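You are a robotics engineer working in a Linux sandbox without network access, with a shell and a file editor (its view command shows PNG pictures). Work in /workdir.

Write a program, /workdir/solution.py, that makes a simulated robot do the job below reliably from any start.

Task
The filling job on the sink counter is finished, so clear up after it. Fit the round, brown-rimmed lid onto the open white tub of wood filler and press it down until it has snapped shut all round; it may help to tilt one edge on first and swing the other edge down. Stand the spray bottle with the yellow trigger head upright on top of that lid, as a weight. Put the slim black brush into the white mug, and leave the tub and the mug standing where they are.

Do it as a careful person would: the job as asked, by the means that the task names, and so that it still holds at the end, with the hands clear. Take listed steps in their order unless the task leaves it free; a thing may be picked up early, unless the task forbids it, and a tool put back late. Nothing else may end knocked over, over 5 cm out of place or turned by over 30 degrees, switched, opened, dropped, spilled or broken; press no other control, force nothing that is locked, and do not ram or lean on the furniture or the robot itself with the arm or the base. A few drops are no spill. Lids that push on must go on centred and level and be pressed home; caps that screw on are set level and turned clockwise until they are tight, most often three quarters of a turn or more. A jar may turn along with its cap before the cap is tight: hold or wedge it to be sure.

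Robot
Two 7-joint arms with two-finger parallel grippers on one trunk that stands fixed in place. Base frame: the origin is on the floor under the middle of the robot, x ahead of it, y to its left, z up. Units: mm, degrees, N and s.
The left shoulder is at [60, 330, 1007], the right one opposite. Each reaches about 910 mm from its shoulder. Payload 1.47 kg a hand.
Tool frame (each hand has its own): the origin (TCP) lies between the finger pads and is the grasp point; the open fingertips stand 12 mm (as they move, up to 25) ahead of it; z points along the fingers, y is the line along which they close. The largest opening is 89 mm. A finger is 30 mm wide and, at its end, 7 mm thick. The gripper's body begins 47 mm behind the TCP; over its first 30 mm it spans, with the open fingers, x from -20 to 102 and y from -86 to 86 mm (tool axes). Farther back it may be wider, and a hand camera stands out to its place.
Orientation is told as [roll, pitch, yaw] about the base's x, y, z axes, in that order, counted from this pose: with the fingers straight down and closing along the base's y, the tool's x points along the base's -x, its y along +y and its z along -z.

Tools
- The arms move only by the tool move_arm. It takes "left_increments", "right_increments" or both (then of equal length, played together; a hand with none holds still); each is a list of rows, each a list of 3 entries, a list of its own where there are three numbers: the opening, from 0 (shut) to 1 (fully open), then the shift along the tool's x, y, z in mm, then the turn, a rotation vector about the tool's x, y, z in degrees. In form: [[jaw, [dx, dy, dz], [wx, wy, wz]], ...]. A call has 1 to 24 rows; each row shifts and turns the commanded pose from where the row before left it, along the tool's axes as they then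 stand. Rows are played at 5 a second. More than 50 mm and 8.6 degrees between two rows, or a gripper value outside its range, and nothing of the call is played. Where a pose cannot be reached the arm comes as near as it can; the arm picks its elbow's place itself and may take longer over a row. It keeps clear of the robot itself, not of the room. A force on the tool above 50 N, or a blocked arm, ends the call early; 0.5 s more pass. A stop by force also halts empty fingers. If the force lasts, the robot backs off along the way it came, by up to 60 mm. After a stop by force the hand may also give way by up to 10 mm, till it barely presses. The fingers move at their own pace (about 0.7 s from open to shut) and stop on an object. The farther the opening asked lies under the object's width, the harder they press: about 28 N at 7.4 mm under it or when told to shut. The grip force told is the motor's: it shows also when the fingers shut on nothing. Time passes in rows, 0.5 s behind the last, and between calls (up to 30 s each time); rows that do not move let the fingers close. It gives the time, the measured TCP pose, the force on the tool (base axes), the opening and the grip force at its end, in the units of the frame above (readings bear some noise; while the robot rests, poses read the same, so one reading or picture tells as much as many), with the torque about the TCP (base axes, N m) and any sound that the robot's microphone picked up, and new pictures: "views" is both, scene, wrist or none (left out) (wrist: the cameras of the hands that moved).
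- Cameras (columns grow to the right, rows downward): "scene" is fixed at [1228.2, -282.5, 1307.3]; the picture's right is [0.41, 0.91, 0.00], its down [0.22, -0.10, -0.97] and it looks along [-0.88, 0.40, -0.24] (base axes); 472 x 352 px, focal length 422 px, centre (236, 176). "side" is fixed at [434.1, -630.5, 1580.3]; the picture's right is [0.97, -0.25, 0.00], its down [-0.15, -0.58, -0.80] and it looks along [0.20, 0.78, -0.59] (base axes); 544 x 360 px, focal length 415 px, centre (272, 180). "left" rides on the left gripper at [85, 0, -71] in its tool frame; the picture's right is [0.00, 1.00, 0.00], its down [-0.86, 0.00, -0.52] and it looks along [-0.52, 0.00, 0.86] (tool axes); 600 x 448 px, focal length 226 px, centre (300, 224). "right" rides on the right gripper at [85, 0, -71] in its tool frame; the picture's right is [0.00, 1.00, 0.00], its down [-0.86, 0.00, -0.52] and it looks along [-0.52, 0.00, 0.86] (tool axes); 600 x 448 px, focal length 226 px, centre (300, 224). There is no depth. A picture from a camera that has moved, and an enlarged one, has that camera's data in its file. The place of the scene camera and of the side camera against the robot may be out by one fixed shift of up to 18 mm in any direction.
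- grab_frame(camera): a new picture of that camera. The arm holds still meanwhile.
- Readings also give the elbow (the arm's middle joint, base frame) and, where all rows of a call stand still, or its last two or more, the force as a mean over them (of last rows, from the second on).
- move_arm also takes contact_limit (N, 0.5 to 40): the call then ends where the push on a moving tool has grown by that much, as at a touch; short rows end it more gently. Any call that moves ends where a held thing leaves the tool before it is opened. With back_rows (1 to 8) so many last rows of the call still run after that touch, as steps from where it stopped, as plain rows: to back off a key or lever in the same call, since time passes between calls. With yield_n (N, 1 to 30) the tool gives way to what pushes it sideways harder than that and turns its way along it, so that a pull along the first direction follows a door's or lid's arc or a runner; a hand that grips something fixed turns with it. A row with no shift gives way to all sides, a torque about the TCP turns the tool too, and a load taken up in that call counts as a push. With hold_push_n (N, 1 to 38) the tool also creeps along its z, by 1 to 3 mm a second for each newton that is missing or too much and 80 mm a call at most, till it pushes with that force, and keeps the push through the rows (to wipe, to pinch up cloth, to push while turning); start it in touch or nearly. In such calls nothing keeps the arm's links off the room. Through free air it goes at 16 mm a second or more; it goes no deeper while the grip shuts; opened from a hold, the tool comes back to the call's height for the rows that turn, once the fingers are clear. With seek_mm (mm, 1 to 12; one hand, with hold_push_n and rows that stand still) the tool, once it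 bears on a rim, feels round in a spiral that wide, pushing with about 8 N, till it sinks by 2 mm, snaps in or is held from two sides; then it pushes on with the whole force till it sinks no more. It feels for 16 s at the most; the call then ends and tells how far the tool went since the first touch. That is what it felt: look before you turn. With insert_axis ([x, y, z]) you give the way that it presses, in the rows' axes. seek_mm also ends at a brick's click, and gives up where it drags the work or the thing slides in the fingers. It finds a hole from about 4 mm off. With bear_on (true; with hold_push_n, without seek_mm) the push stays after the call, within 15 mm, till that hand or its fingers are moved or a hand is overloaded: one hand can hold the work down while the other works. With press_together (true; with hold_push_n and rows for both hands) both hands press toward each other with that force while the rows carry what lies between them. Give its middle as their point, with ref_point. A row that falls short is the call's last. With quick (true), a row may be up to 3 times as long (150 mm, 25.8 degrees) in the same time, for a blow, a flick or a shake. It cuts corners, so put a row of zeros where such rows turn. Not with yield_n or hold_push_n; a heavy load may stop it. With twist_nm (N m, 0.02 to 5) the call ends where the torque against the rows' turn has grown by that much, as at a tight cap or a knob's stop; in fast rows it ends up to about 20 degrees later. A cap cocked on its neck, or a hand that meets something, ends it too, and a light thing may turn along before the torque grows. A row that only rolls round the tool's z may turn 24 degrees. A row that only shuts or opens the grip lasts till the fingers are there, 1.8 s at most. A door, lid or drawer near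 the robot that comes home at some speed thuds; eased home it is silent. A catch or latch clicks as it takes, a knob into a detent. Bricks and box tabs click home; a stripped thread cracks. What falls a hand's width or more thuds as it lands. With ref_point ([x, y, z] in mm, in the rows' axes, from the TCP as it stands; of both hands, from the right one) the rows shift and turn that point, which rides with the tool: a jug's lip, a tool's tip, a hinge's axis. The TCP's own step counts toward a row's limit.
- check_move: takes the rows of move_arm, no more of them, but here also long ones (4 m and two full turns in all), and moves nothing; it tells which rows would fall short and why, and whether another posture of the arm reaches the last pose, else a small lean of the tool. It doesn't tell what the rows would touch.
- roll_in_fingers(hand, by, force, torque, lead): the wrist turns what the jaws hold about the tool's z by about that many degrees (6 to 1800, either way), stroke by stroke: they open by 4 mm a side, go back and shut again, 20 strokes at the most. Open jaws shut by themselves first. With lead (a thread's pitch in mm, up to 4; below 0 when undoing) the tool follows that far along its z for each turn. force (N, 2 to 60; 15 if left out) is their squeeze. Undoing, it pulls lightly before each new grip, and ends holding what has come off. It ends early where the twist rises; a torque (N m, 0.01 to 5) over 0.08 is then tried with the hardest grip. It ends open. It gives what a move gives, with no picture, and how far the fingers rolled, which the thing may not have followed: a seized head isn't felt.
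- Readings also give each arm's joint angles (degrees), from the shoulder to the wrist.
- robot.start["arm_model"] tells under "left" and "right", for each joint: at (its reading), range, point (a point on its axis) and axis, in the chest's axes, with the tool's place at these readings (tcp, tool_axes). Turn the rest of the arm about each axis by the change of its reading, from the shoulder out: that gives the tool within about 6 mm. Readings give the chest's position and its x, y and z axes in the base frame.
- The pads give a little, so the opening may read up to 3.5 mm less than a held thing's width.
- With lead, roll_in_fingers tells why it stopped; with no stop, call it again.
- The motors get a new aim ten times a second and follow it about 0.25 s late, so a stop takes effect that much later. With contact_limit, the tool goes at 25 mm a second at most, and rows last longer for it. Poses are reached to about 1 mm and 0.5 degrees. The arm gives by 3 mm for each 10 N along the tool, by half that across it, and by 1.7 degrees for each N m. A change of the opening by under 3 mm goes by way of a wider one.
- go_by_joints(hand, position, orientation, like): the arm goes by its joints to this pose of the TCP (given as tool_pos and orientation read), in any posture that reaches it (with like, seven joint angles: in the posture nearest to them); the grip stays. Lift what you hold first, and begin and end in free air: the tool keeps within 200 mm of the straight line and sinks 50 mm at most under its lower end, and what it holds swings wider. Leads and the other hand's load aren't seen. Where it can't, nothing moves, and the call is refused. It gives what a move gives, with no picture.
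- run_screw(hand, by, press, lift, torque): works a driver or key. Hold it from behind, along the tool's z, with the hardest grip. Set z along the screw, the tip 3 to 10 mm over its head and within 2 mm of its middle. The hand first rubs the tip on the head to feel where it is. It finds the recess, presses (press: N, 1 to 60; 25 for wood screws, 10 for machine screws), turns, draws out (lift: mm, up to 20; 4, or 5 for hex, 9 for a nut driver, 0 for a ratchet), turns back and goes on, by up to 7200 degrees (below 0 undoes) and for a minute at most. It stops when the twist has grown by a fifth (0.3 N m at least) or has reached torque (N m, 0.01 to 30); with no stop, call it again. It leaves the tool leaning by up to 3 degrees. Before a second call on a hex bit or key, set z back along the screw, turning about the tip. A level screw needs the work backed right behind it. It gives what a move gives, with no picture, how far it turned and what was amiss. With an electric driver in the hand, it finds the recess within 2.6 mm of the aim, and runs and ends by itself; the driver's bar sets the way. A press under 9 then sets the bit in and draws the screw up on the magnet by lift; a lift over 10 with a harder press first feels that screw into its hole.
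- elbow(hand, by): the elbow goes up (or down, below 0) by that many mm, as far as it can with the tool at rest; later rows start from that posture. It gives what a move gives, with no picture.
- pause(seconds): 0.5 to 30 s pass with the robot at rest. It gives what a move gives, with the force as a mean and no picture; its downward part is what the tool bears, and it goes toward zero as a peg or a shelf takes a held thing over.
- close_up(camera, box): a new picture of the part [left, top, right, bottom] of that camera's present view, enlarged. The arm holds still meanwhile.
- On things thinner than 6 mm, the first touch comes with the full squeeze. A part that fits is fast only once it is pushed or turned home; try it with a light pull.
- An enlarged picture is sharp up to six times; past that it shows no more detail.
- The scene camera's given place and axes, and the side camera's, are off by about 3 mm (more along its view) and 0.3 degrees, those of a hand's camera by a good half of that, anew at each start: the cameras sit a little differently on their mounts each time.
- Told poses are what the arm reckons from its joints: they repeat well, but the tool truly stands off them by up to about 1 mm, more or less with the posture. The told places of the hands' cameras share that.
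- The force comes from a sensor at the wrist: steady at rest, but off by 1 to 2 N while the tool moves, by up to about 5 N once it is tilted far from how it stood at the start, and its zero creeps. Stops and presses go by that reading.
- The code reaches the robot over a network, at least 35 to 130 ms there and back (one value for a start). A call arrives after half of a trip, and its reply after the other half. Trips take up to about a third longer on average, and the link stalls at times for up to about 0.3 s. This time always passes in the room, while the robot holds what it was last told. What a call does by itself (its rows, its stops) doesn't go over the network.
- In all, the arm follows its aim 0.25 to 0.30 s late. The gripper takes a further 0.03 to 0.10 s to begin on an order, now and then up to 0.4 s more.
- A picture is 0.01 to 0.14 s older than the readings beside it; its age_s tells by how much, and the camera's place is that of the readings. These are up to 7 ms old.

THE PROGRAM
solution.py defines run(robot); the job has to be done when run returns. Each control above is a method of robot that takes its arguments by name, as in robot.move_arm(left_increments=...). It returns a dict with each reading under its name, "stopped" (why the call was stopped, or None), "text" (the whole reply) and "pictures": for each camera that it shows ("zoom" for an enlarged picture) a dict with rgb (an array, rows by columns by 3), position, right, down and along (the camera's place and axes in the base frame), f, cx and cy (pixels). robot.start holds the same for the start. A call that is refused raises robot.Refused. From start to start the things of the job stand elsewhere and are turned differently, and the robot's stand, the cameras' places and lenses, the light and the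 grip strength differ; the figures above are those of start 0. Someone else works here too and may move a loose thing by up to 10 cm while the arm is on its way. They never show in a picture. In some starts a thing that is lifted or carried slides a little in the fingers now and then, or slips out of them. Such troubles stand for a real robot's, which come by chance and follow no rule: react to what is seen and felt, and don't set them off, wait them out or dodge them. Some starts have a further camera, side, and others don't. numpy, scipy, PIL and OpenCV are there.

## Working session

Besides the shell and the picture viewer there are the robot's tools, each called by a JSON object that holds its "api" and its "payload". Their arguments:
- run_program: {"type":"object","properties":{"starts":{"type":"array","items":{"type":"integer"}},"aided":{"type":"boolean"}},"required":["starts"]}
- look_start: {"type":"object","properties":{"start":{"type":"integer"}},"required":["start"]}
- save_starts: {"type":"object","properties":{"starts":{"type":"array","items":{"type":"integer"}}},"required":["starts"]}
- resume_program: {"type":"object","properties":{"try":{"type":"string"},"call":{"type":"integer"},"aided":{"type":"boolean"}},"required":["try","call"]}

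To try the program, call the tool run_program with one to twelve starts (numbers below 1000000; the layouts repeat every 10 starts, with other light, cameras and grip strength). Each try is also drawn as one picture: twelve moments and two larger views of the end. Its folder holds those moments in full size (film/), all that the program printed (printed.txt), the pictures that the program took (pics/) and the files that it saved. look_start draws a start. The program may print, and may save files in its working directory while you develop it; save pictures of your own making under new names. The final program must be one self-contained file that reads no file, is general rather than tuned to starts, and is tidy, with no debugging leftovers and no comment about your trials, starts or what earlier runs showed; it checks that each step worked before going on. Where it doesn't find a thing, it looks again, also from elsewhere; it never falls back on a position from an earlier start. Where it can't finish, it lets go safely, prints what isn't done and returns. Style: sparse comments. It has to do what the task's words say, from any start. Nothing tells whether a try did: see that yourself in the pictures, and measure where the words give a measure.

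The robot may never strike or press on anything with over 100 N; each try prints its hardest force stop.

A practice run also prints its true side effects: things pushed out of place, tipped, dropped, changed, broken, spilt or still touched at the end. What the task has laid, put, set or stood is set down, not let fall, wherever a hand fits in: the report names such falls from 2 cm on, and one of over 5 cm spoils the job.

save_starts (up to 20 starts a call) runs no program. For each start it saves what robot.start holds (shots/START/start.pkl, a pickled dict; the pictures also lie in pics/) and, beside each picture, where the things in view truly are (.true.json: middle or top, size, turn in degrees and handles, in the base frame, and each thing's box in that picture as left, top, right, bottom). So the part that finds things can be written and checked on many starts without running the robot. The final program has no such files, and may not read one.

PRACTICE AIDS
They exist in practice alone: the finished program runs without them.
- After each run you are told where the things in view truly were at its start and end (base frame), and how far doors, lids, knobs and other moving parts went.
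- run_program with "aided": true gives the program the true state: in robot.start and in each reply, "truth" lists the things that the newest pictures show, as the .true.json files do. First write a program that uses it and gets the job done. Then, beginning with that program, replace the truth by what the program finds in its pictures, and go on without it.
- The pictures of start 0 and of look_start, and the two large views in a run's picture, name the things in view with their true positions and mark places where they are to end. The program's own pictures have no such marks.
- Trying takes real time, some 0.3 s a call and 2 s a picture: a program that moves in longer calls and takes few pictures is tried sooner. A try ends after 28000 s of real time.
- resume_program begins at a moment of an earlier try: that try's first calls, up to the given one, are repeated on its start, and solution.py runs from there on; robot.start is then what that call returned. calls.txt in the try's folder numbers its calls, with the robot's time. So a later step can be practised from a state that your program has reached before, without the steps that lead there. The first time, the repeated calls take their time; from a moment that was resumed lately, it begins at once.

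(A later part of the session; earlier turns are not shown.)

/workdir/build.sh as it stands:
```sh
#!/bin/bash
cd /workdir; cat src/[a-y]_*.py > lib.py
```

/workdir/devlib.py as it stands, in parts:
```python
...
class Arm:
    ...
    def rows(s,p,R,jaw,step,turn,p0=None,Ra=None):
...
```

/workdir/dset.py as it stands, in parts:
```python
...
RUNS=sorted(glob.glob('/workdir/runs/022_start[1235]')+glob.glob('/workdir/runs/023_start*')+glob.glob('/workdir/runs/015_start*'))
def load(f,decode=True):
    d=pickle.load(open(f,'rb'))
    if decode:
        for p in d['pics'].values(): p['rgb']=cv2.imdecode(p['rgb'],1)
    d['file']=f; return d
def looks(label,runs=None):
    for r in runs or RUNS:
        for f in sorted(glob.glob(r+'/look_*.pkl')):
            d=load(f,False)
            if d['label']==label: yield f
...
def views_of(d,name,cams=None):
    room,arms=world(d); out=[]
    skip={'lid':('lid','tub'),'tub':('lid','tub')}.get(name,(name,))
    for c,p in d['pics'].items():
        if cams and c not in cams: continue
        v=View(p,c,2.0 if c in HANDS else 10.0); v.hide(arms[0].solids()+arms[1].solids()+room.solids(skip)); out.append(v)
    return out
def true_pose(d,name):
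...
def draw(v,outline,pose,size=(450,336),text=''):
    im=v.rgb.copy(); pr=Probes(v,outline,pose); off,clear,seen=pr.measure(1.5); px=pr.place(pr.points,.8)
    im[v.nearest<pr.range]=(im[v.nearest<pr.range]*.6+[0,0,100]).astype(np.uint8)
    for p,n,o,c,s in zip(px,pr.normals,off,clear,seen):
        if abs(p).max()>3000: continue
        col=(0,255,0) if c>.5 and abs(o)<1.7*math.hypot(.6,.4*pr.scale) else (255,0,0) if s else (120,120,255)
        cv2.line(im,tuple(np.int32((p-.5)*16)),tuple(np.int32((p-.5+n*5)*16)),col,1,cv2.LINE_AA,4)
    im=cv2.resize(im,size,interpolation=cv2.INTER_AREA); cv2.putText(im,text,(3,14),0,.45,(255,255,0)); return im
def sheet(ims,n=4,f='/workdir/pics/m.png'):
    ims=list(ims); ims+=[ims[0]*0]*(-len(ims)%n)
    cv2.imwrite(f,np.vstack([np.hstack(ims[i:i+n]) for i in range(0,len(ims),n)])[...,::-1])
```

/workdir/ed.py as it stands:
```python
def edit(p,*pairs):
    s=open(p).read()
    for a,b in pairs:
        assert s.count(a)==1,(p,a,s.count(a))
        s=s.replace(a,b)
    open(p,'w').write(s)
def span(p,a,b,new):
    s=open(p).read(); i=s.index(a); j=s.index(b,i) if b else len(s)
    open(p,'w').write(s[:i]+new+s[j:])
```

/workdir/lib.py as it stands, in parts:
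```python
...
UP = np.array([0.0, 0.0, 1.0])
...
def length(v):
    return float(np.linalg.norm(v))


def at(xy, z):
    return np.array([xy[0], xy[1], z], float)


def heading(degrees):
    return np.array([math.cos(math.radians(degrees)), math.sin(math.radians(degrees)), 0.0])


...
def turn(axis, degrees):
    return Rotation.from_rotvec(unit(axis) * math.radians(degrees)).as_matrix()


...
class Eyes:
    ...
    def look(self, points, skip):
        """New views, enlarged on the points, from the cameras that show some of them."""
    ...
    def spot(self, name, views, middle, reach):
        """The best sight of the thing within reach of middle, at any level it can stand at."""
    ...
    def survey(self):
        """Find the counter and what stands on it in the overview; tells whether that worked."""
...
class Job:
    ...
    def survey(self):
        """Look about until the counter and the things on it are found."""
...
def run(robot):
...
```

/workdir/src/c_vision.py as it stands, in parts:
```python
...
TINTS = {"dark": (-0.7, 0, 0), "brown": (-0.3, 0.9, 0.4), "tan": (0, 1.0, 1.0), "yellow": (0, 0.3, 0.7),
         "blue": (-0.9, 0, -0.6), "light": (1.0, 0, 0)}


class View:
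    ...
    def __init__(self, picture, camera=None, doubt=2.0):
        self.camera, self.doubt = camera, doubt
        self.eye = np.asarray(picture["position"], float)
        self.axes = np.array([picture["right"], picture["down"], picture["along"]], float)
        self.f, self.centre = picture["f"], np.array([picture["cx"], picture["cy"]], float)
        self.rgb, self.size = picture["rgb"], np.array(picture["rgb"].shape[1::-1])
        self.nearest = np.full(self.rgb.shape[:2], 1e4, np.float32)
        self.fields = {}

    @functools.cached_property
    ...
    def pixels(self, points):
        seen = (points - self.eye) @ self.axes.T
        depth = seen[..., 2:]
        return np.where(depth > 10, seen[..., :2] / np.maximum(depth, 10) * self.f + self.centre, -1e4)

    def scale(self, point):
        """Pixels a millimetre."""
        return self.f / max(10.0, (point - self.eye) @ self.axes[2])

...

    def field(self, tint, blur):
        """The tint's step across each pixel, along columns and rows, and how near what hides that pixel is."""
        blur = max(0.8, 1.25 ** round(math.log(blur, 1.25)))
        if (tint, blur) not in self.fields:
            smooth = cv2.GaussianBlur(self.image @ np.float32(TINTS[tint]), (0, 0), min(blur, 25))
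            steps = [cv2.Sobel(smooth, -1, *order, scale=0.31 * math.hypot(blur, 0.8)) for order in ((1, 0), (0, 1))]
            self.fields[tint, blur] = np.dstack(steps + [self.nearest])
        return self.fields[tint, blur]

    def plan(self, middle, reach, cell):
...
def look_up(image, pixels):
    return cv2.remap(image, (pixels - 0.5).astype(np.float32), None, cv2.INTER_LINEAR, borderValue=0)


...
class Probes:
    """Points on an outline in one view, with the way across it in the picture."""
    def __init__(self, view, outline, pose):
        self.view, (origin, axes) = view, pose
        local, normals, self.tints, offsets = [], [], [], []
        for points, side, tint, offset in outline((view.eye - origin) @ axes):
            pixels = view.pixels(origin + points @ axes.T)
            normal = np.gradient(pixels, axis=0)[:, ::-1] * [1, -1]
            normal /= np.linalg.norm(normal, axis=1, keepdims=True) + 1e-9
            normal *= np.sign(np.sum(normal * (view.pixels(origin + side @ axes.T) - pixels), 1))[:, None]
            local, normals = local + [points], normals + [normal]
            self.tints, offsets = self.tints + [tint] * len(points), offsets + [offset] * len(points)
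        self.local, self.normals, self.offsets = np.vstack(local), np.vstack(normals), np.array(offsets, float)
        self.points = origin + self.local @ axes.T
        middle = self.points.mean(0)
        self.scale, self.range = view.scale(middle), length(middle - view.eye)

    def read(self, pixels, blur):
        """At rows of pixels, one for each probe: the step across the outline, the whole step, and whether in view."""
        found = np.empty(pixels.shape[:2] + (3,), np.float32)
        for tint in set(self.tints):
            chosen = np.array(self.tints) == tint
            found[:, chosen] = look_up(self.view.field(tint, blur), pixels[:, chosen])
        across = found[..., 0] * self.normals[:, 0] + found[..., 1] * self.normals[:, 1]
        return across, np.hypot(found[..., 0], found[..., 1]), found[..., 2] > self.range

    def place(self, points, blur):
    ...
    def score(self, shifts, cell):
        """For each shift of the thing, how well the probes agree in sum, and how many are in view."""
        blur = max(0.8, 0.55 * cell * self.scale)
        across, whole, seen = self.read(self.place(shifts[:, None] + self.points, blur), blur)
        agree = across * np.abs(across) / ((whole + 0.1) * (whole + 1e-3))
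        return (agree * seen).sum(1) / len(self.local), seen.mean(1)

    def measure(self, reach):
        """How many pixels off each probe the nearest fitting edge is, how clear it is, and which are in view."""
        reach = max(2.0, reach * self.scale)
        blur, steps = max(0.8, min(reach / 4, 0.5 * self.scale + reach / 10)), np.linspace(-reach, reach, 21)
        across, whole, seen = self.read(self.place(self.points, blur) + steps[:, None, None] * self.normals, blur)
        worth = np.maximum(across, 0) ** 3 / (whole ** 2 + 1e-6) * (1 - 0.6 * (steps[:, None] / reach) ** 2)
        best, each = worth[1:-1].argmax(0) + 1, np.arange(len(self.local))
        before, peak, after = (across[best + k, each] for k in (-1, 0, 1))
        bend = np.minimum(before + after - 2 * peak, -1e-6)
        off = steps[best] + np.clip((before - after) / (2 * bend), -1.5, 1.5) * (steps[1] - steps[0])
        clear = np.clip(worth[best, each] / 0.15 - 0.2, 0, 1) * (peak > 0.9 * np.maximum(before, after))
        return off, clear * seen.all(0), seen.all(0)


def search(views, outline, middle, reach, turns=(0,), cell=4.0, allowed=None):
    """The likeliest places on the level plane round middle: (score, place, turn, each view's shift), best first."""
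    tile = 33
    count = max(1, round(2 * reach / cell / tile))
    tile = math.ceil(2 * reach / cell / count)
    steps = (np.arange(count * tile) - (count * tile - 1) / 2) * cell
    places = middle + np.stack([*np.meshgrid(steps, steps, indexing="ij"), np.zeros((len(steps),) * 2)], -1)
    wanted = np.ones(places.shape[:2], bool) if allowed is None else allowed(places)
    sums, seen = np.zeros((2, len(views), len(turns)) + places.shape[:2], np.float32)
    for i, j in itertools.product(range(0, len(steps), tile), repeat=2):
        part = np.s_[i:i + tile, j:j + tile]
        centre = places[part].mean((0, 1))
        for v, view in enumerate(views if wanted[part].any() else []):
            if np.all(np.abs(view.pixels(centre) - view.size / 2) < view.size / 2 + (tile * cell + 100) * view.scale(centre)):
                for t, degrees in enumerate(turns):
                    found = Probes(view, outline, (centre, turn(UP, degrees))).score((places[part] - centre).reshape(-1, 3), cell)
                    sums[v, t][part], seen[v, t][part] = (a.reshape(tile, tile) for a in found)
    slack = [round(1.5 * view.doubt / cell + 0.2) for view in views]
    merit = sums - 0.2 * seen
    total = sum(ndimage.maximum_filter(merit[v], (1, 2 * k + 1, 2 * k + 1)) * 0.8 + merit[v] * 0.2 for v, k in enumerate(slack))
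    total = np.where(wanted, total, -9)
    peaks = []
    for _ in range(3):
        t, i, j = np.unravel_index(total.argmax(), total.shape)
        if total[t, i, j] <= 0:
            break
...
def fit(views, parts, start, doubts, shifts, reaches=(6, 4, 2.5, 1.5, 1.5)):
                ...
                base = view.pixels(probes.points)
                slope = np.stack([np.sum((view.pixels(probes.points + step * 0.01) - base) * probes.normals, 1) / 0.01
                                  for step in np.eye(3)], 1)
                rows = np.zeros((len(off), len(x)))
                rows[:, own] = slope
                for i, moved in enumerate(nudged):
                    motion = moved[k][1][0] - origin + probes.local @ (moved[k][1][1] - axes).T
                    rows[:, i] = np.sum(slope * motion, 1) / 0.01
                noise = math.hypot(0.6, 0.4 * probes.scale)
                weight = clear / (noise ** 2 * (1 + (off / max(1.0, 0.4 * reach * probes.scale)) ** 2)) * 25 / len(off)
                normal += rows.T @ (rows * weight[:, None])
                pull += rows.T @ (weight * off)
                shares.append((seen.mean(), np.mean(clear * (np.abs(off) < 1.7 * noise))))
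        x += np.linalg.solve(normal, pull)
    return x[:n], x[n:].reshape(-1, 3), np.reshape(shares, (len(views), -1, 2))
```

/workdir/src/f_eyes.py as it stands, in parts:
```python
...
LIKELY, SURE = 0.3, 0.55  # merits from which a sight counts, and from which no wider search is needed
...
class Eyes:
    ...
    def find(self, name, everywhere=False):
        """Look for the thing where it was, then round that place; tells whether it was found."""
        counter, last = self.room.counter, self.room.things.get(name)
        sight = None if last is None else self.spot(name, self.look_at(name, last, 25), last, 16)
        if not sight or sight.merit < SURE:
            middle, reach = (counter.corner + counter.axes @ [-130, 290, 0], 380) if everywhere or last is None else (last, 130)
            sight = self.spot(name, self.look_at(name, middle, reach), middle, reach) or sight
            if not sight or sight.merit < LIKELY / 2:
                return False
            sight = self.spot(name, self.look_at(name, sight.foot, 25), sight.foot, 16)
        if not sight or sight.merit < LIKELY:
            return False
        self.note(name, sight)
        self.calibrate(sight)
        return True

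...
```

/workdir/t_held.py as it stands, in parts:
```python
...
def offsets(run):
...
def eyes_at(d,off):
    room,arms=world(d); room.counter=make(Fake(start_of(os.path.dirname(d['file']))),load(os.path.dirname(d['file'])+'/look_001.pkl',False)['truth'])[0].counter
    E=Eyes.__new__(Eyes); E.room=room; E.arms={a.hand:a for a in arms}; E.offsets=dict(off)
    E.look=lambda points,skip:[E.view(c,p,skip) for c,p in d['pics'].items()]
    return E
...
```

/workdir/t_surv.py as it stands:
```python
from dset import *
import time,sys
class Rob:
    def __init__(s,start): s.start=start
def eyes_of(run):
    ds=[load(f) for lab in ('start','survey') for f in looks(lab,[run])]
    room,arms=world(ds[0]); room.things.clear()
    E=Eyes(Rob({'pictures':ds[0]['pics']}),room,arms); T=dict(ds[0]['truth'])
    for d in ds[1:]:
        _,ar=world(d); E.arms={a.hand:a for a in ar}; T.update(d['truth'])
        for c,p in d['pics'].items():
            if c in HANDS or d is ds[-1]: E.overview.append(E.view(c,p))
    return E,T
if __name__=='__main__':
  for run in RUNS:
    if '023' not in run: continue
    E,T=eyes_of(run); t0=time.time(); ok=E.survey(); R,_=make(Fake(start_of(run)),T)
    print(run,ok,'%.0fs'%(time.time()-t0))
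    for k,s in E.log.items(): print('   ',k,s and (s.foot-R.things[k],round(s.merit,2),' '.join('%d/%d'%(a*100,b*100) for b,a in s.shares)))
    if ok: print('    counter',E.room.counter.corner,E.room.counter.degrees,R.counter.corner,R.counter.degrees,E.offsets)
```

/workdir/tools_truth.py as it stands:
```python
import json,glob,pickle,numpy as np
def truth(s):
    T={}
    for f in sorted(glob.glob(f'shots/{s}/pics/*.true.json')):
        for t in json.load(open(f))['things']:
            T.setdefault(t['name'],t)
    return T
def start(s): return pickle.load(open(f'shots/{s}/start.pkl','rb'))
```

```bash
cd /workdir && sed -n 84,107p runs/025_start21/calls.txt; sed -n 90,112p runs/025_start20/calls.txt; dmesg 2>/dev/null | tail -5; cat runs/025_start24/log.txt runs/025_start24/printed.txt; cat > t_mem.py <<'EOF'
from t_surv import *
import resource
E,T=eyes_of('/workdir/runs/023_start9'); t0=time.time(); E.survey(); print(time.time()-t0, resource.getrusage(0).ru_maxrss/1e3,'MB',[len(v.fields) for v in E.overview])
EOF
OMP_NUM_THREADS=1 python t_mem.py
```

```text
84 117.2 s move_arm
85 120.0 s move_arm
86 122.6 s move_arm
87 126.0 s move_arm
88 126.3 s close_up
89 126.7 s close_up
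90 127.1 s close_up
91 127.5 s close_up
92 129.6 s move_arm
93 160.8 s move_arm
94 193.3 s move_arm
95 224.4 s move_arm
96 227.5 s move_arm
97 228.8 s go_by_joints
98 230.7 s go_by_joints
99 232.7 s go_by_joints
100 234.8 s go_by_joints
101 236.4 s go_by_joints
102 237.1 s close_up
103 237.6 s close_up
104 238.6 s close_up
105 239.3 s close_up
106 241.5 s move_arm
107 245.5 s move_arm
90 118.3 s close_up
91 118.7 s close_up
92 119.1 s close_up
93 121.9 s move_arm
94 124.9 s move_arm
95 156.9 s move_arm
96 189.7 s move_arm
97 190.6 s close_up
98 191.0 s close_up
99 192.0 s close_up
100 193.0 s close_up
101 223.3 s move_arm
102 224.9 s move_arm
103 227.8 s move_arm
104 229.2 s move_arm
105 231.2 s move_arm
106 232.8 s go_by_joints
107 234.7 s go_by_joints
108 235.2 s close_up
109 235.8 s close_up
110 236.3 s close_up
111 236.7 s close_up
112 238.7 s move_arm
61.7194299697876 1830.936 MB [58, 49, 50, 41, 86, 72, 58, 75, 61, 41]
```

```bash
cd /workdir && python - <<'EOF'
from ed import *
edit('/workdir/src/c_vision.py',
('''        self.fields = {}
''',''),
('''    def field(self, tint, blur):
        """The tint's step across each pixel, along columns and rows, and how near what hides that pixel is."""
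        blur = max(0.8, 1.25 ** round(math.log(blur, 1.25)))
        if (tint, blur) not in self.fields:
            smooth = cv2.GaussianBlur(self.image @ np.float32(TINTS[tint]), (0, 0), min(blur, 25))
            steps = [cv2.Sobel(smooth, -1, *order, scale=0.31 * math.hypot(blur, 0.8)) for order in ((1, 0), (0, 1))]
            self.fields[tint, blur] = np.dstack(steps + [self.nearest])
        return self.fields[tint, blur]
''','''    @functools.lru_cache(24)
    def steps(self, tint, blur):
        """The tint's step across each pixel, along columns and rows."""
        smooth = cv2.GaussianBlur(cv2.transform(self.image, np.float32([TINTS[tint]])), (0, 0), blur)
        return cv2.merge([cv2.Sobel(smooth, -1, *order, scale=0.31 * math.hypot(blur, 0.8)) for order in ((1, 0), (0, 1))])
'''),
('''        found = np.empty(pixels.shape[:2] + (3,), np.float32)
        for tint in set(self.tints):
            chosen = np.array(self.tints) == tint
            found[:, chosen] = look_up(self.view.field(tint, blur), pixels[:, chosen])
        across = found[..., 0] * self.normals[:, 0] + found[..., 1] * self.normals[:, 1]
        return across, np.hypot(found[..., 0], found[..., 1]), found[..., 2] > self.range
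''','''        blur, found = min(max(0.8, 1.25 ** round(math.log(blur, 1.25))), 18), 0
        for tint in set(self.tints):
            found = found + look_up(self.view.steps(tint, blur), pixels) * (np.array(self.tints) == tint)[:, None]
        across = found[..., 0] * self.normals[:, 0] + found[..., 1] * self.normals[:, 1]
        return across, np.sqrt(found[..., 0] ** 2 + found[..., 1] ** 2), look_up(self.view.nearest, pixels) > self.range
'''),
('''    for i, j in itertools.product(range(0, len(steps), tile), repeat=2):
        part = np.s_[i:i + tile, j:j + tile]
        centre = places[part].mean((0, 1))
        for v, view in enumerate(views if wanted[part].any() else []):
            if np.all(np.abs(view.pixels(centre) - view.size / 2) < view.size / 2 + (tile * cell + 100) * view.scale(centre)):
                for t, degrees in enumerate(turns):
                    found = Probes(view, outline, (centre, turn(UP, degrees))).score((places[part] - centre).reshape(-1, 3), cell)
                    sums[v, t][part], seen[v, t][part] = (a.reshape(tile, tile) for a in found)
''','''    tiles = [np.s_[i:i + tile, j:j + tile] for i, j in itertools.product(range(0, len(steps), tile), repeat=2)]
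    for (v, view), part, (t, degrees) in itertools.product(enumerate(views), tiles, enumerate(turns)):
        centre = places[part].mean((0, 1))
        border = view.size / 2 + (tile * cell + 100) * view.scale(centre)
        if wanted[part].any() and np.all(np.abs(view.pixels(centre) - view.size / 2) < border):
            probes = Probes(view, outline, (centre, turn(UP, degrees)))
            sums[v, t][part][wanted[part]], seen[v, t][part][wanted[part]] = probes.score(places[part][wanted[part]] - centre, cell)
'''))
s=open('/workdir/t_mem.py').read().replace(",[len(v.fields) for v in E.overview]","").replace("E.survey()","import cProfile,pstats; cProfile.run('E.survey()','/tmp/p'); pstats.Stats('/tmp/p').sort_stats('tottime').print_stats(14)")
open('/workdir/t_mem.py','w').write(s)
EOF
./build.sh; OMP_NUM_THREADS=1 python t_mem.py
```

```text
Wed Dec 23 19:37:25 2026    /tmp/p

         4747504 function calls (4745246 primitive calls) in 51.105 seconds

   Ordered by: internal time
   List reduced from 263 to 14 due to restriction <14>

   ncalls  tottime  percall  cumtime  percall filename:lineno(function)
    91104   11.408    0.000   11.431    0.000 /workdir/lib.py:302(pixels)
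    14398    7.295    0.001    7.295    0.001 {remap}
     4884    4.160    0.001   32.342    0.007 /workdir/lib.py:461(score)
     5384    3.897    0.001   17.690    0.003 /workdir/lib.py:448(read)
     1892    2.682    0.001    2.682    0.001 {GaussianBlur}
   161207    2.050    0.000    2.050    0.000 {method 'reduce' of 'numpy.ufunc' objects}
     1800    1.505    0.001    1.505    0.001 /workdir/lib.py:210(inset)
     5384    1.376    0.000    9.322    0.002 /workdir/lib.py:433(__init__)
        1    1.328    1.328    5.874    5.874 /workdir/lib.py:578(find_counter)
     1440    1.245    0.001    1.245    0.001 /workdir/lib.py:207(local)
    14398    0.869    0.000    8.747    0.001 /workdir/lib.py:334(look_up)
     3744    0.798    0.000    0.798    0.000 {Sobel}


51.11869812011719 260.78 MB
```

```bash
cd /workdir && python - <<'EOF'
from ed import *
edit('/workdir/src/c_vision.py',
('''        seen = (points - self.eye) @ self.axes.T
        depth = seen[..., 2:]
        return np.where(depth > 10, seen[..., :2] / np.maximum(depth, 10) * self.f + self.centre, -1e4)
''','''        x, y, depth = (points @ axis - self.eye @ axis for axis in self.axes)
        gain = self.f / np.maximum(depth, 10)
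        return np.stack([np.where(depth > 10, x * gain + self.centre[0], -1e4), y * gain + self.centre[1]], -1)
'''),
('''        blur, found = min(max(0.8, 1.25 ** round(math.log(blur, 1.25))), 18), 0
        for tint in set(self.tints):
            found = found + look_up(self.view.steps(tint, blur), pixels) * (np.array(self.tints) == tint)[:, None]
''','''        blur, found = min(max(0.8, 1.25 ** round(math.log(blur, 1.25))), 18), np.empty(pixels.shape, np.float32)
        for tint in set(self.tints):
            chosen = np.array(self.tints) == tint
            found[:, chosen] = look_up(self.view.steps(tint, blur), pixels[:, chosen])
'''))
EOF
./build.sh; OMP_NUM_THREADS=1 python t_mem.py
```

```text
Wed Dec 23 19:38:30 2026    /tmp/p

         5937240 function calls (5934982 primitive calls) in 49.989 seconds

   Ordered by: internal time
   List reduced from 264 to 14 due to restriction <14>

   ncalls  tottime  percall  cumtime  percall filename:lineno(function)
    14398    6.920    0.000    6.920    0.000 {remap}
     5384    6.427    0.001   20.194    0.004 /workdir/lib.py:448(read)
     4884    4.191    0.001   29.139    0.006 /workdir/lib.py:462(score)
   364416    3.777    0.000    3.777    0.000 /workdir/lib.py:303(<genexpr>)
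     1892    2.978    0.002    2.978    0.002 {GaussianBlur}
    91104    2.547    0.000    7.829    0.000 /workdir/lib.py:302(pixels)
   161207    2.017    0.000    2.017    0.000 {method 'reduce' of 'numpy.ufunc' objects}
     5384    1.534    0.000   11.038    0.002 /workdir/lib.py:433(__init__)
     1800    1.458    0.001    1.458    0.001 /workdir/lib.py:210(inset)
        1    1.290    1.290    5.642    5.642 /workdir/lib.py:579(find_counter)
     1440    1.190    0.001    1.190    0.001 /workdir/lib.py:207(local)
     3744    0.915    0.000    0.915    0.000 {Sobel}


50.00120496749878 254.892 MB
```

```bash
cd /workdir && cat > t_x.py <<'EOF'
from dset import *
ims=[]
for n in (3,19,21,29):
    d=load('/workdir/runs/025_start20/look_%03d.pkl'%n)
    out,p,yaw=true_pose(d,'bottle')
    for v in views_of(d,'bottle'):
        v.eye=v.eye-d['offsets'].get(v.camera,0); ims.append(draw(v,out,(p,turn(UP,yaw)),text=v.camera))
sheet(ims,4)
EOF
python t_x.py
```

```text
(no output)
```

View /workdir/pics/m.png

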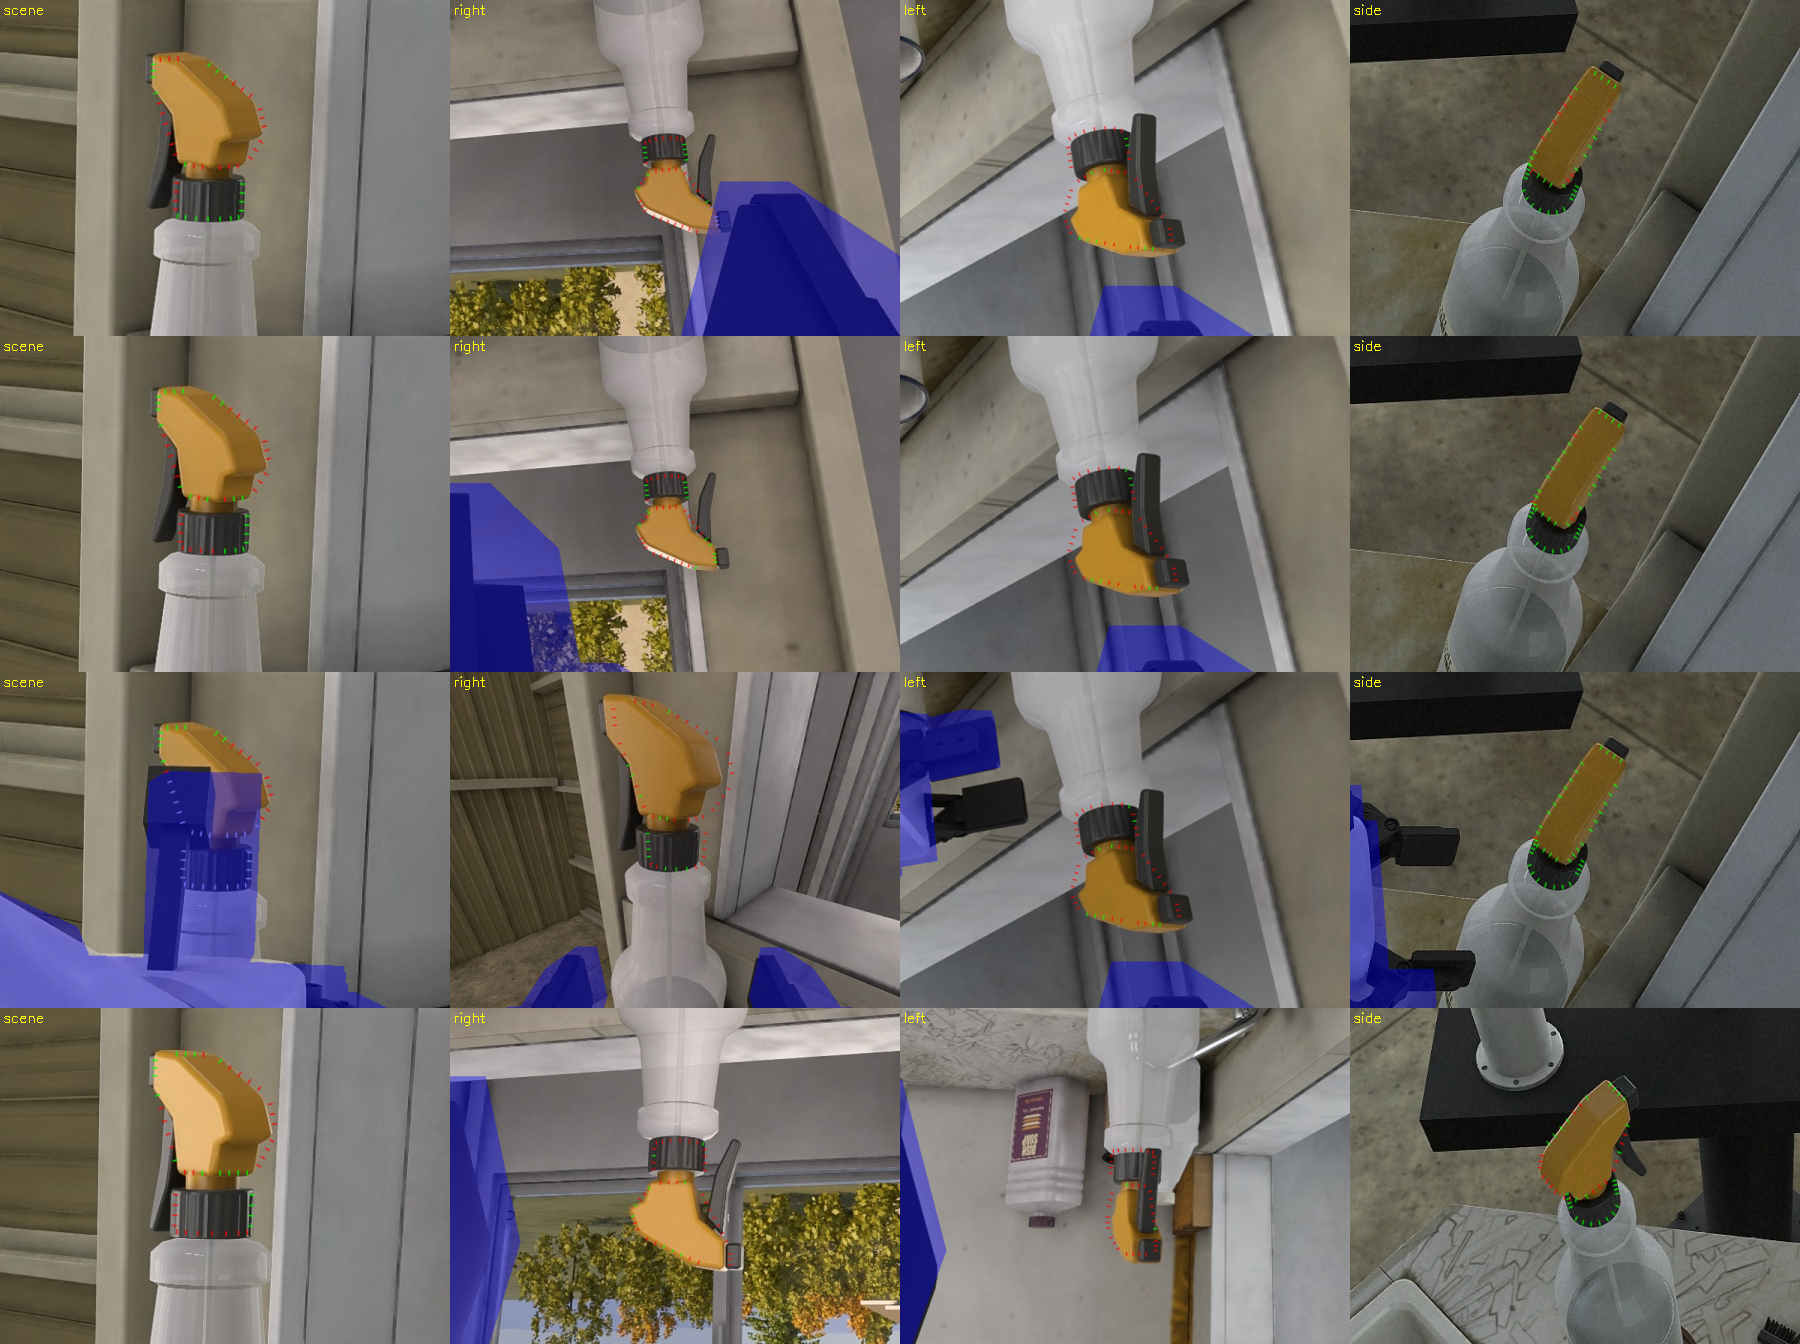

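```bash
cd /workdir && python - <<'EOF'
from ed import *
edit('/workdir/src/c_vision.py',
('''"light": (1.0, 0, 0)}
''','''"light": (1.0, 0, 0)}
ROUGHNESS = {"yellow": 1.6, "dark": 0.7}  # mm by which the outlines may miss edges of these tints
'''),
('''        self.scale, self.range = view.scale(middle), length(middle - view.eye)
''','''        self.scale, self.range = view.scale(middle), length(middle - view.eye)
        self.noise = np.hypot(0.6, np.array([ROUGHNESS.get(tint, 0.4) for tint in self.tints]) * self.scale)
'''),
('reach = max(2.0, reach * self.scale)','reach = max(reach * self.scale, 2.5 * self.noise.max(), 2.0)'),
('''                noise = math.hypot(0.6, 0.4 * probes.scale)
                weight = clear / (noise ** 2 * (1 + (off / max(1.0, 0.4 * reach * probes.scale)) ** 2)) * 25 / len(off)
''','''                noise = probes.noise
                weight = clear / (noise ** 2 * (1 + (off / np.maximum(1.4 * noise, 0.4 * reach * probes.scale)) ** 2)) * 25 / len(off)
'''))
edit('/workdir/dset.py',('1.7*math.hypot(.6,.4*pr.scale)','1.7*no'),('for p,n,o,c,s in zip(px,pr.normals,off,clear,seen)','for p,n,o,c,s,no in zip(px,pr.normals,off,clear,seen,pr.noise)'))
EOF
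./build.sh; cat > t_abs.py <<'EOF'
from t_held import *
rng=np.random.default_rng(0); np.set_printoptions(precision=2)
OFF={r:offsets(r) for r in RUNS}
for name in sys.argv[1:]:
    P=[];N=[]
    for lab in (name,'wide_'+name):
      for f in list(looks(lab))[::2 if lab=='lid' else 1]:
        d=load(f); tp=true_pose(d,name)
        if not tp or name=='tub' and (any(a['load'] for a in d['arms'].values()) or d['things']['lid'][2]>1000): continue
        E=eyes_at(d,OFF[os.path.dirname(f)]); p=tp[1]; skip=(name,'tub') if name=='lid' else (name,)
        vs=E.look(None,skip)
        s=E.spot(name,vs,p+at(rng.uniform(-5,5,2),0),16)
        P.append((s.merit,length(s.foot-p),f[14:]) if s else (-1,0,f[14:]))
        for k in range(8 if lab!=name else 2):
            q=p+heading(rng.uniform(0,360))*rng.uniform(35,100)
            s=E.spot(name,vs,q,16)
            if s and length(s.foot-p)>12: N.append((s.merit,length(s.foot-p),f[14:]))
            else: N.append((-1,0,''))
    print(name,'present',np.percentile([a[0] for a in P],[0,5,25,50,100]),'err',np.percentile([a[1] for a in P],[50,95,100]),'\n  lowest',[(round(a,2),round(b),c) for a,b,c in sorted(P)[:3]],'\n  absent',len(N),np.percentile([a[0] for a in N],[50,90,99,100]),[(round(a,2),round(b),c) for a,b,c in sorted(N)[-4:]])
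EOF
(OMP_NUM_THREADS=1 python t_abs.py lid tub mug > /tmp/a.txt 2>&1 &  OMP_NUM_THREADS=1 python t_abs.py bottle brush > /tmp/b.txt 2>&1; wait); cat /tmp/a.txt /tmp/b.txt
```

```text
lid present [0.71 1.01 1.46 2.01 2.77] err [1.92 3.74 5.06] 
  lowest [(0.71, 3, '023_start9/look_032.pkl'), (0.74, 3, '022_start2/look_033.pkl'), (0.89, 3, '023_start6/look_032.pkl')] 
  absent 218 [-1.   -1.   -0.15 -0.06] [(-0.22, 105, '023_start10/look_040.pkl'), (-0.14, 54, '023_start17/look_018.pkl'), (-0.13, 102, '023_start6/look_018.pkl'), (-0.06, 40, '023_start4/look_017.pkl')]
tub present [1.91 2.32 2.42 2.45 2.58] err [1.64 2.97 3.4 ] 
  lowest [(1.91, 0, '015_start7/look_009.pkl'), (2.32, 0, '023_start4/look_006.pkl'), (2.32, 1, '023_start4/look_011.pkl')] 
  absent 86 [-1. -1. -1. -1.] [(-1, 0, ''), (-1, 0, ''), (-1, 0, ''), (-1, 0, '')]
mug present [0.63 0.99 1.35 1.81 2.42] err [1.62 2.94 3.19] 
  lowest [(0.63, 3, '022_start3/look_045.pkl'), (0.96, 1, '022_start3/look_044.pkl'), (0.97, 2, '023_start9/look_043.pkl')] 
  absent 166 [-1.   -1.   -1.   -0.04] [(-1, 0, ''), (-1, 0, ''), (-1, 0, ''), (-0.04, 87, '022_start3/look_044.pkl')]
bottle present [0.97 1.12 1.42 1.59 2.08] err [1.7  3.3  4.37] 
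  lowest [(0.97, 3, '022_start2/look_030.pkl'), (1.01, 1, '015_start7/look_020.pkl'), (1.03, 1, '023_start6/look_028.pkl')] 
  absent 204 [-1.   -0.13  0.42  0.8 ] [(0.36, 26, '023_start10/look_008.pkl'), (0.43, 31, '023_start4/look_047.pkl'), (0.68, 22, '015_start0/look_026.pkl'), (0.8, 14, '015_start0/look_021.pkl')]
brush present [0.63 1.02 1.37 1.72 2.39] err [2.45 4.55 5.36] 
  lowest [(0.63, 5, '023_start10/look_076.pkl'), (0.81, 3, '023_start6/look_044.pkl'), (0.9, 2, '023_start6/look_043.pkl')] 
  absent 176 [-0.11  0.76  1.18  1.26] [(1.11, 28, '023_start6/look_009.pkl'), (1.15, 18, '022_start3/look_007.pkl'), (1.26, 20, '023_start6/look_009.pkl'), (1.26, 17, '023_start4/look_052.pkl')]
```

```bash
cd /workdir && python - <<'EOF'
from ed import *
edit('/workdir/src/f_eyes.py',('        if not sight or sight.merit < SURE:\n','        if not sight or sight.merit < SURE or length(sight.foot - last) > 7:\n'))
edit('/workdir/t_abs.py',("if s and length(s.foot-p)>12:","if s and length(s.foot-p)>12 and length((s.foot-q)[:2])<7:"),("range(8 if lab!=name else 2)","range(20 if lab!=name else 4)"),("rng.uniform(35,100)","rng.uniform(20,100)"))
EOF
./build.sh; (OMP_NUM_THREADS=1 python t_abs.py bottle > /tmp/a.txt 2>&1 &  OMP_NUM_THREADS=1 python t_abs.py brush > /tmp/b.txt 2>&1; wait); cat /tmp/a.txt /tmp/b.txt
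```

```text
bottle present [0.97 1.12 1.4  1.58 2.08] err [1.75 3.26 5.71] 
  lowest [(0.97, 2, '022_start2/look_030.pkl'), (1.02, 6, '023_start17/look_023.pkl'), (1.05, 4, '023_start6/look_028.pkl')] 
  absent 432 [-1.   -1.   -1.    0.23] [(-1, 0, ''), (-0.17, 70, '023_start17/look_028.pkl'), (-0.05, 85, '023_start9/look_008.pkl'), (0.23, 80, '023_start9/look_033.pkl')]
brush present [0.62 1.08 1.4  1.65 2.36] err [2.49 4.84 5.38] 
  lowest [(0.62, 5, '023_start10/look_076.pkl'), (0.99, 3, '022_start5/look_055.pkl'), (1.04, 4, '023_start9/look_039.pkl')] 
  absent 376 [-1.   -1.    0.05  0.2 ] [(0.08, 29, '023_start10/look_075.pkl'), (0.1, 78, '023_start9/look_037.pkl'), (0.13, 64, '023_start17/look_009.pkl'), (0.2, 70, '023_start6/look_009.pkl')]
```

{"api": "run_program", "payload": {"starts": [21,24,27,22,33,35], "aided": true}}

```text
start 21: the program ran to its end; ended at 412 s after 402 calls; force stops 0; side effects: enamel mug was pushed out of place; picture: runs/026_start21/film.png
truly, at the start (base frame, mm): wood filler tub middle [685.0, -174.0, 990.0], turned -143.0 degrees; spray bottle of green cleaner middle [617.0, 182.0, 1064.0], turned -45.0 degrees; lid middle [535.0, -238.0, 950.0], turned -45.0 degrees; black detail brush middle [571.0, -26.0, 949.0], turned 65.0 degrees; enamel mug middle [723.0, -1.0, 985.0], turned -45.0 degrees; spray trigger middle [597.0, 202.0, 1196.0], turned to -0.0 degrees (shut 0.0, open 18.0); spray head middle [612.0, 187.0, 1100.0], turned -45.0 degrees
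truly, at the end (base frame, mm): wood filler tub middle [678.0, -173.0, 990.0], turned -143.0 degrees; spray bottle of green cleaner middle [723.0, -40.0, 1064.0], turned -63.0 degrees; lid middle [678.0, -173.0, 1033.0], turned -45.0 degrees; black detail brush middle [799.0, -78.0, 1015.0], turned 80.0 degrees; enamel mug middle [829.0, -65.0, 985.0], turned -32.0 degrees
truly, parts that move: spray trigger turns from 0 (shut) to 18 (open) degrees: -0 at the start, -0 to -0 on the way, -0 at the end; swing spout turns from -35 (shut) to 70 (open) degrees: 0 at the start, 0 to 0 on the way, 0 at the end; hot tap turns from 0 (shut) to 85 (open) degrees: 0 at the start, 0 to 0 on the way, 0 at the end; cold tap turns from 0 (shut) to 85 (open) degrees: 0 at the start, 0 to 0 on the way, 0 at the end
295s #255 the bottle has slid in the fingers
314s #289 no free way to the bottle
314s #297 no free way to the bottle
314s #305 no free way to the bottle
314s #313 no free way to the bottle
314s #321 no free way to the bottle
314s #321 Not done: the bottle is not on the lid.
end 411s 402 calls

start 24: the program ran to its end; ended at 356 s after 310 calls; force stops 0; side effects: none; picture: runs/026_start24/film.png
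truly, at the start (base frame, mm): wood filler tub middle [420.0, -569.0, 990.0], turned -90.0 degrees; spray bottle of green cleaner middle [615.0, -320.0, 1064.0], turned -90.0 degrees; lid middle [260.0, -559.0, 950.0], turned -90.0 degrees; black detail brush middle [438.0, -374.0, 949.0], turned 101.0 degrees; enamel mug middle [560.0, -524.0, 985.0], turned -90.0 degrees; spray head middle [615.0, -312.0, 1100.0], turned -90.0 degrees; spray trigger middle [615.0, -291.0, 1196.0], turned to -0.0 degrees (shut 0.0, open 18.0)
truly, at the end (base frame, mm): wood filler tub middle [420.0, -568.0, 990.0], turned -91.0 degrees; spray bottle of green cleaner middle [422.0, -565.0, 1158.0], turned -95.0 degrees; lid middle [420.0, -567.0, 1034.0], turned -115.0 degrees; black detail brush middle [566.0, -528.0, 1002.0], turned -81.0 degrees; enamel mug middle [560.0, -524.0, 985.0], turned -90.0 degrees; spray trigger middle [425.0, -536.0, 1290.0], turned to -0.0 degrees (shut 0.0, open 18.0); spray head middle [423.0, -557.0, 1195.0], turned -95.0 degrees
truly, parts that move: spray trigger turns from 0 (shut) to 18 (open) degrees: -0 at the start, -0 to -0 on the way, -0 at the end; swing spout turns from -35 (shut) to 70 (open) degrees: 0 at the start, 0 to 0 on the way, 0 at the end; hot tap turns from 0 (shut) to 85 (open) degrees: 0 at the start, 0 to 0 on the way, 0 at the end; cold tap turns from 0 (shut) to 85 (open) degrees: 0 at the start, 0 to 0 on the way, 0 at the end
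end 355s 310 calls

start 27: the program ran to its end; ended at 659 s after 1125 calls; force stops 0; side effects: enamel mug was pushed out of place; filler tub was pushed out of place; picture: runs/026_start27/film.png
truly, at the start (base frame, mm): wood filler tub middle [714.0, -143.0, 990.0], turned 45.0 degrees; spray bottle of green cleaner middle [695.0, 175.0, 1064.0], turned -45.0 degrees; lid middle [613.0, -245.0, 950.0], turned -45.0 degrees; black detail brush middle [658.0, -60.0, 949.0], turned 51.0 degrees; enamel mug middle [774.0, 28.0, 985.0], turned -42.0 degrees; spray trigger middle [675.0, 195.0, 1196.0], turned to -0.0 degrees (shut 0.0, open 18.0); spray head middle [690.0, 180.0, 1100.0], turned -45.0 degrees
truly, at the end (base frame, mm): wood filler tub middle [871.0, -11.0, 990.0], turned 31.0 degrees; spray bottle of green cleaner middle [695.0, 175.0, 1064.0], turned -45.0 degrees; lid middle [467.0, -89.0, 11.0], turned 130.0 degrees; black detail brush middle [742.0, 56.0, 1016.0], turned 49.0 degrees; enamel mug middle [784.0, 67.0, 985.0], turned 11.0 degrees; spray trigger middle [675.0, 195.0, 1196.0], turned to -0.0 degrees (shut 0.0, open 18.0); spray head middle [690.0, 180.0, 1100.0], turned -45.0 degrees
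truly, parts that move: spray trigger turns from 0 (shut) to 18 (open) degrees: -0 at the start, -0 to -0 on the way, -0 at the end; swing spout turns from -35 (shut) to 70 (open) degrees: 0 at the start, 0 to 0 on the way, 0 at the end; hot tap turns from 0 (shut) to 85 (open) degrees: 0 at the start, 0 to 0 on the way, 0 at the end
147s #180 the lid could not be lined up with the tub
218s #267 the lid is nowhere to be seen
256s #345 the lid is nowhere to be seen
294s #423 the lid is nowhere to be seen
332s #501 the lid is nowhere to be seen
370s #578 the lid is nowhere to be seen
370s #578 Not done: the lid is not shut.
409s #656 the lid is nowhere to be seen
449s #734 the lid is nowhere to be seen
487s #810 the lid is nowhere to be seen
526s #887 the lid is nowhere to be seen
566s #965 the lid is nowhere to be seen
606s #1044 the lid is nowhere to be seen
606s #1044 Not done: the bottle is not on the lid.
end 658s 1125 calls

start 22: the program ran to its end; ended at 341 s after 303 calls; force stops 0; side effects: none; picture: runs/026_start22/film.png
truly, at the start (base frame, mm): wood filler tub middle [664.0, -128.0, 990.0], turned 20.0 degrees; spray bottle of green cleaner middle [611.0, 188.0, 1064.0], turned -45.0 degrees; lid middle [529.0, -232.0, 950.0], turned -45.0 degrees; black detail brush middle [567.0, 45.0, 949.0], turned 87.0 degrees; enamel mug middle [716.0, 5.0, 985.0], turned -45.0 degrees; spray trigger middle [590.0, 209.0, 1196.0], turned to -0.0 degrees (shut 0.0, open 18.0); spray head middle [606.0, 194.0, 1100.0], turned -45.0 degrees
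truly, at the end (base frame, mm): wood filler tub middle [664.0, -126.0, 990.0], turned 20.0 degrees; spray bottle of green cleaner middle [663.0, -126.0, 1157.0], turned -54.0 degrees; lid middle [664.0, -126.0, 1033.0], turned -45.0 degrees; black detail brush middle [710.0, 51.0, 1015.0], turned -85.0 degrees; enamel mug middle [716.0, 5.0, 985.0], turned -45.0 degrees; spray trigger middle [646.0, -102.0, 1289.0], turned to -0.0 degrees (shut 0.0, open 18.0); spray head middle [659.0, -119.0, 1193.0], turned -54.0 degrees
truly, parts that move: spray trigger turns from 0 (shut) to 18 (open) degrees: -0 at the start, -0 to -0 on the way, -0 at the end; swing spout turns from -35 (shut) to 70 (open) degrees: 0 at the start, 0 to 0 on the way, 0 at the end; hot tap turns from 0 (shut) to 85 (open) degrees: 0 at the start, 0 to 0 on the way, 0 at the end; cold tap turns from 0 (shut) to 85 (open) degrees: 0 at the start, 0 to 0 on the way, 0 at the end
end 340s 303 calls

start 33: the program ran to its end; ended at 335 s after 304 calls; force stops 0; side effects: none; picture: runs/026_start33/film.png
truly, at the start (base frame, mm): wood filler tub middle [624.0, -172.0, 990.0], turned 120.0 degrees; spray bottle of green cleaner middle [572.0, 175.0, 1064.0], turned -45.0 degrees; lid middle [490.0, -245.0, 950.0], turned -45.0 degrees; black detail brush middle [549.0, 35.0, 949.0], turned -92.0 degrees; enamel mug middle [740.0, -36.0, 985.0], turned 87.0 degrees; spray trigger middle [552.0, 195.0, 1196.0], turned to -0.0 degrees (shut 0.0, open 18.0); spray head middle [567.0, 180.0, 1100.0], turned -45.0 degrees
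truly, at the end (base frame, mm): wood filler tub middle [624.0, -171.0, 990.0], turned 120.0 degrees; spray bottle of green cleaner middle [625.0, -172.0, 1158.0], turned -46.0 degrees; lid middle [624.0, -171.0, 1034.0], turned -45.0 degrees; black detail brush middle [746.0, -38.0, 1004.0], turned -126.0 degrees; enamel mug middle [740.0, -36.0, 985.0], turned 87.0 degrees; spray trigger middle [605.0, -152.0, 1290.0], turned to -0.0 degrees (shut 0.0, open 18.0); spray head middle [620.0, -167.0, 1195.0], turned -46.0 degrees
truly, parts that move: spray trigger turns from 0 (shut) to 18 (open) degrees: -0 at the start, -0 to -0 on the way, -0 at the end; swing spout turns from -35 (shut) to 70 (open) degrees: 0 at the start, 0 to 0 on the way, 0 at the end; hot tap turns from 0 (shut) to 85 (open) degrees: 0 at the start, 0 to 0 on the way, 0 at the end; cold tap turns from 0 (shut) to 85 (open) degrees: 0 at the start, 0 to 0 on the way, 0 at the end
end 334s 304 calls

start 35: the program ran to its end; ended at 355 s after 312 calls; force stops 0; side effects: none; picture: runs/026_start35/film.png
truly, at the start (base frame, mm): wood filler tub middle [662.0, -139.0, 990.0], turned -45.0 degrees; spray bottle of green cleaner middle [624.0, 175.0, 1064.0], turned -45.0 degrees; lid middle [542.0, -245.0, 950.0], turned -45.0 degrees; black detail brush middle [548.0, 50.0, 949.0], turned -175.0 degrees; enamel mug middle [768.0, -23.0, 985.0], turned 89.0 degrees; spray trigger middle [604.0, 195.0, 1196.0], turned to -0.0 degrees (shut 0.0, open 18.0); spray head middle [619.0, 180.0, 1100.0], turned -45.0 degrees
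truly, at the end (base frame, mm): wood filler tub middle [662.0, -138.0, 990.0], turned -45.0 degrees; spray bottle of green cleaner middle [662.0, -138.0, 1157.0], turned -57.0 degrees; lid middle [662.0, -138.0, 1033.0], turned -45.0 degrees; black detail brush middle [777.0, 14.0, 1002.0], turned -13.0 degrees; enamel mug middle [758.0, 37.0, 985.0], turned 91.0 degrees; spray trigger middle [646.0, -114.0, 1289.0], turned to -0.0 degrees (shut 0.0, open 18.0); spray head middle [658.0, -132.0, 1193.0], turned -57.0 degrees
truly, parts that move: spray trigger turns from 0 (shut) to 18 (open) degrees: -0 at the start, -0 to -0 on the way, -0 at the end; swing spout turns from -35 (shut) to 70 (open) degrees: 0 at the start, 0 to 0 on the way, 0 at the end; hot tap turns from 0 (shut) to 85 (open) degrees: 0 at the start, 0 to 0 on the way, 0 at the end; cold tap turns from 0 (shut) to 85 (open) degrees: 0 at the start, 0 to 0 on the way, 0 at the end
end 354s 312 calls
```

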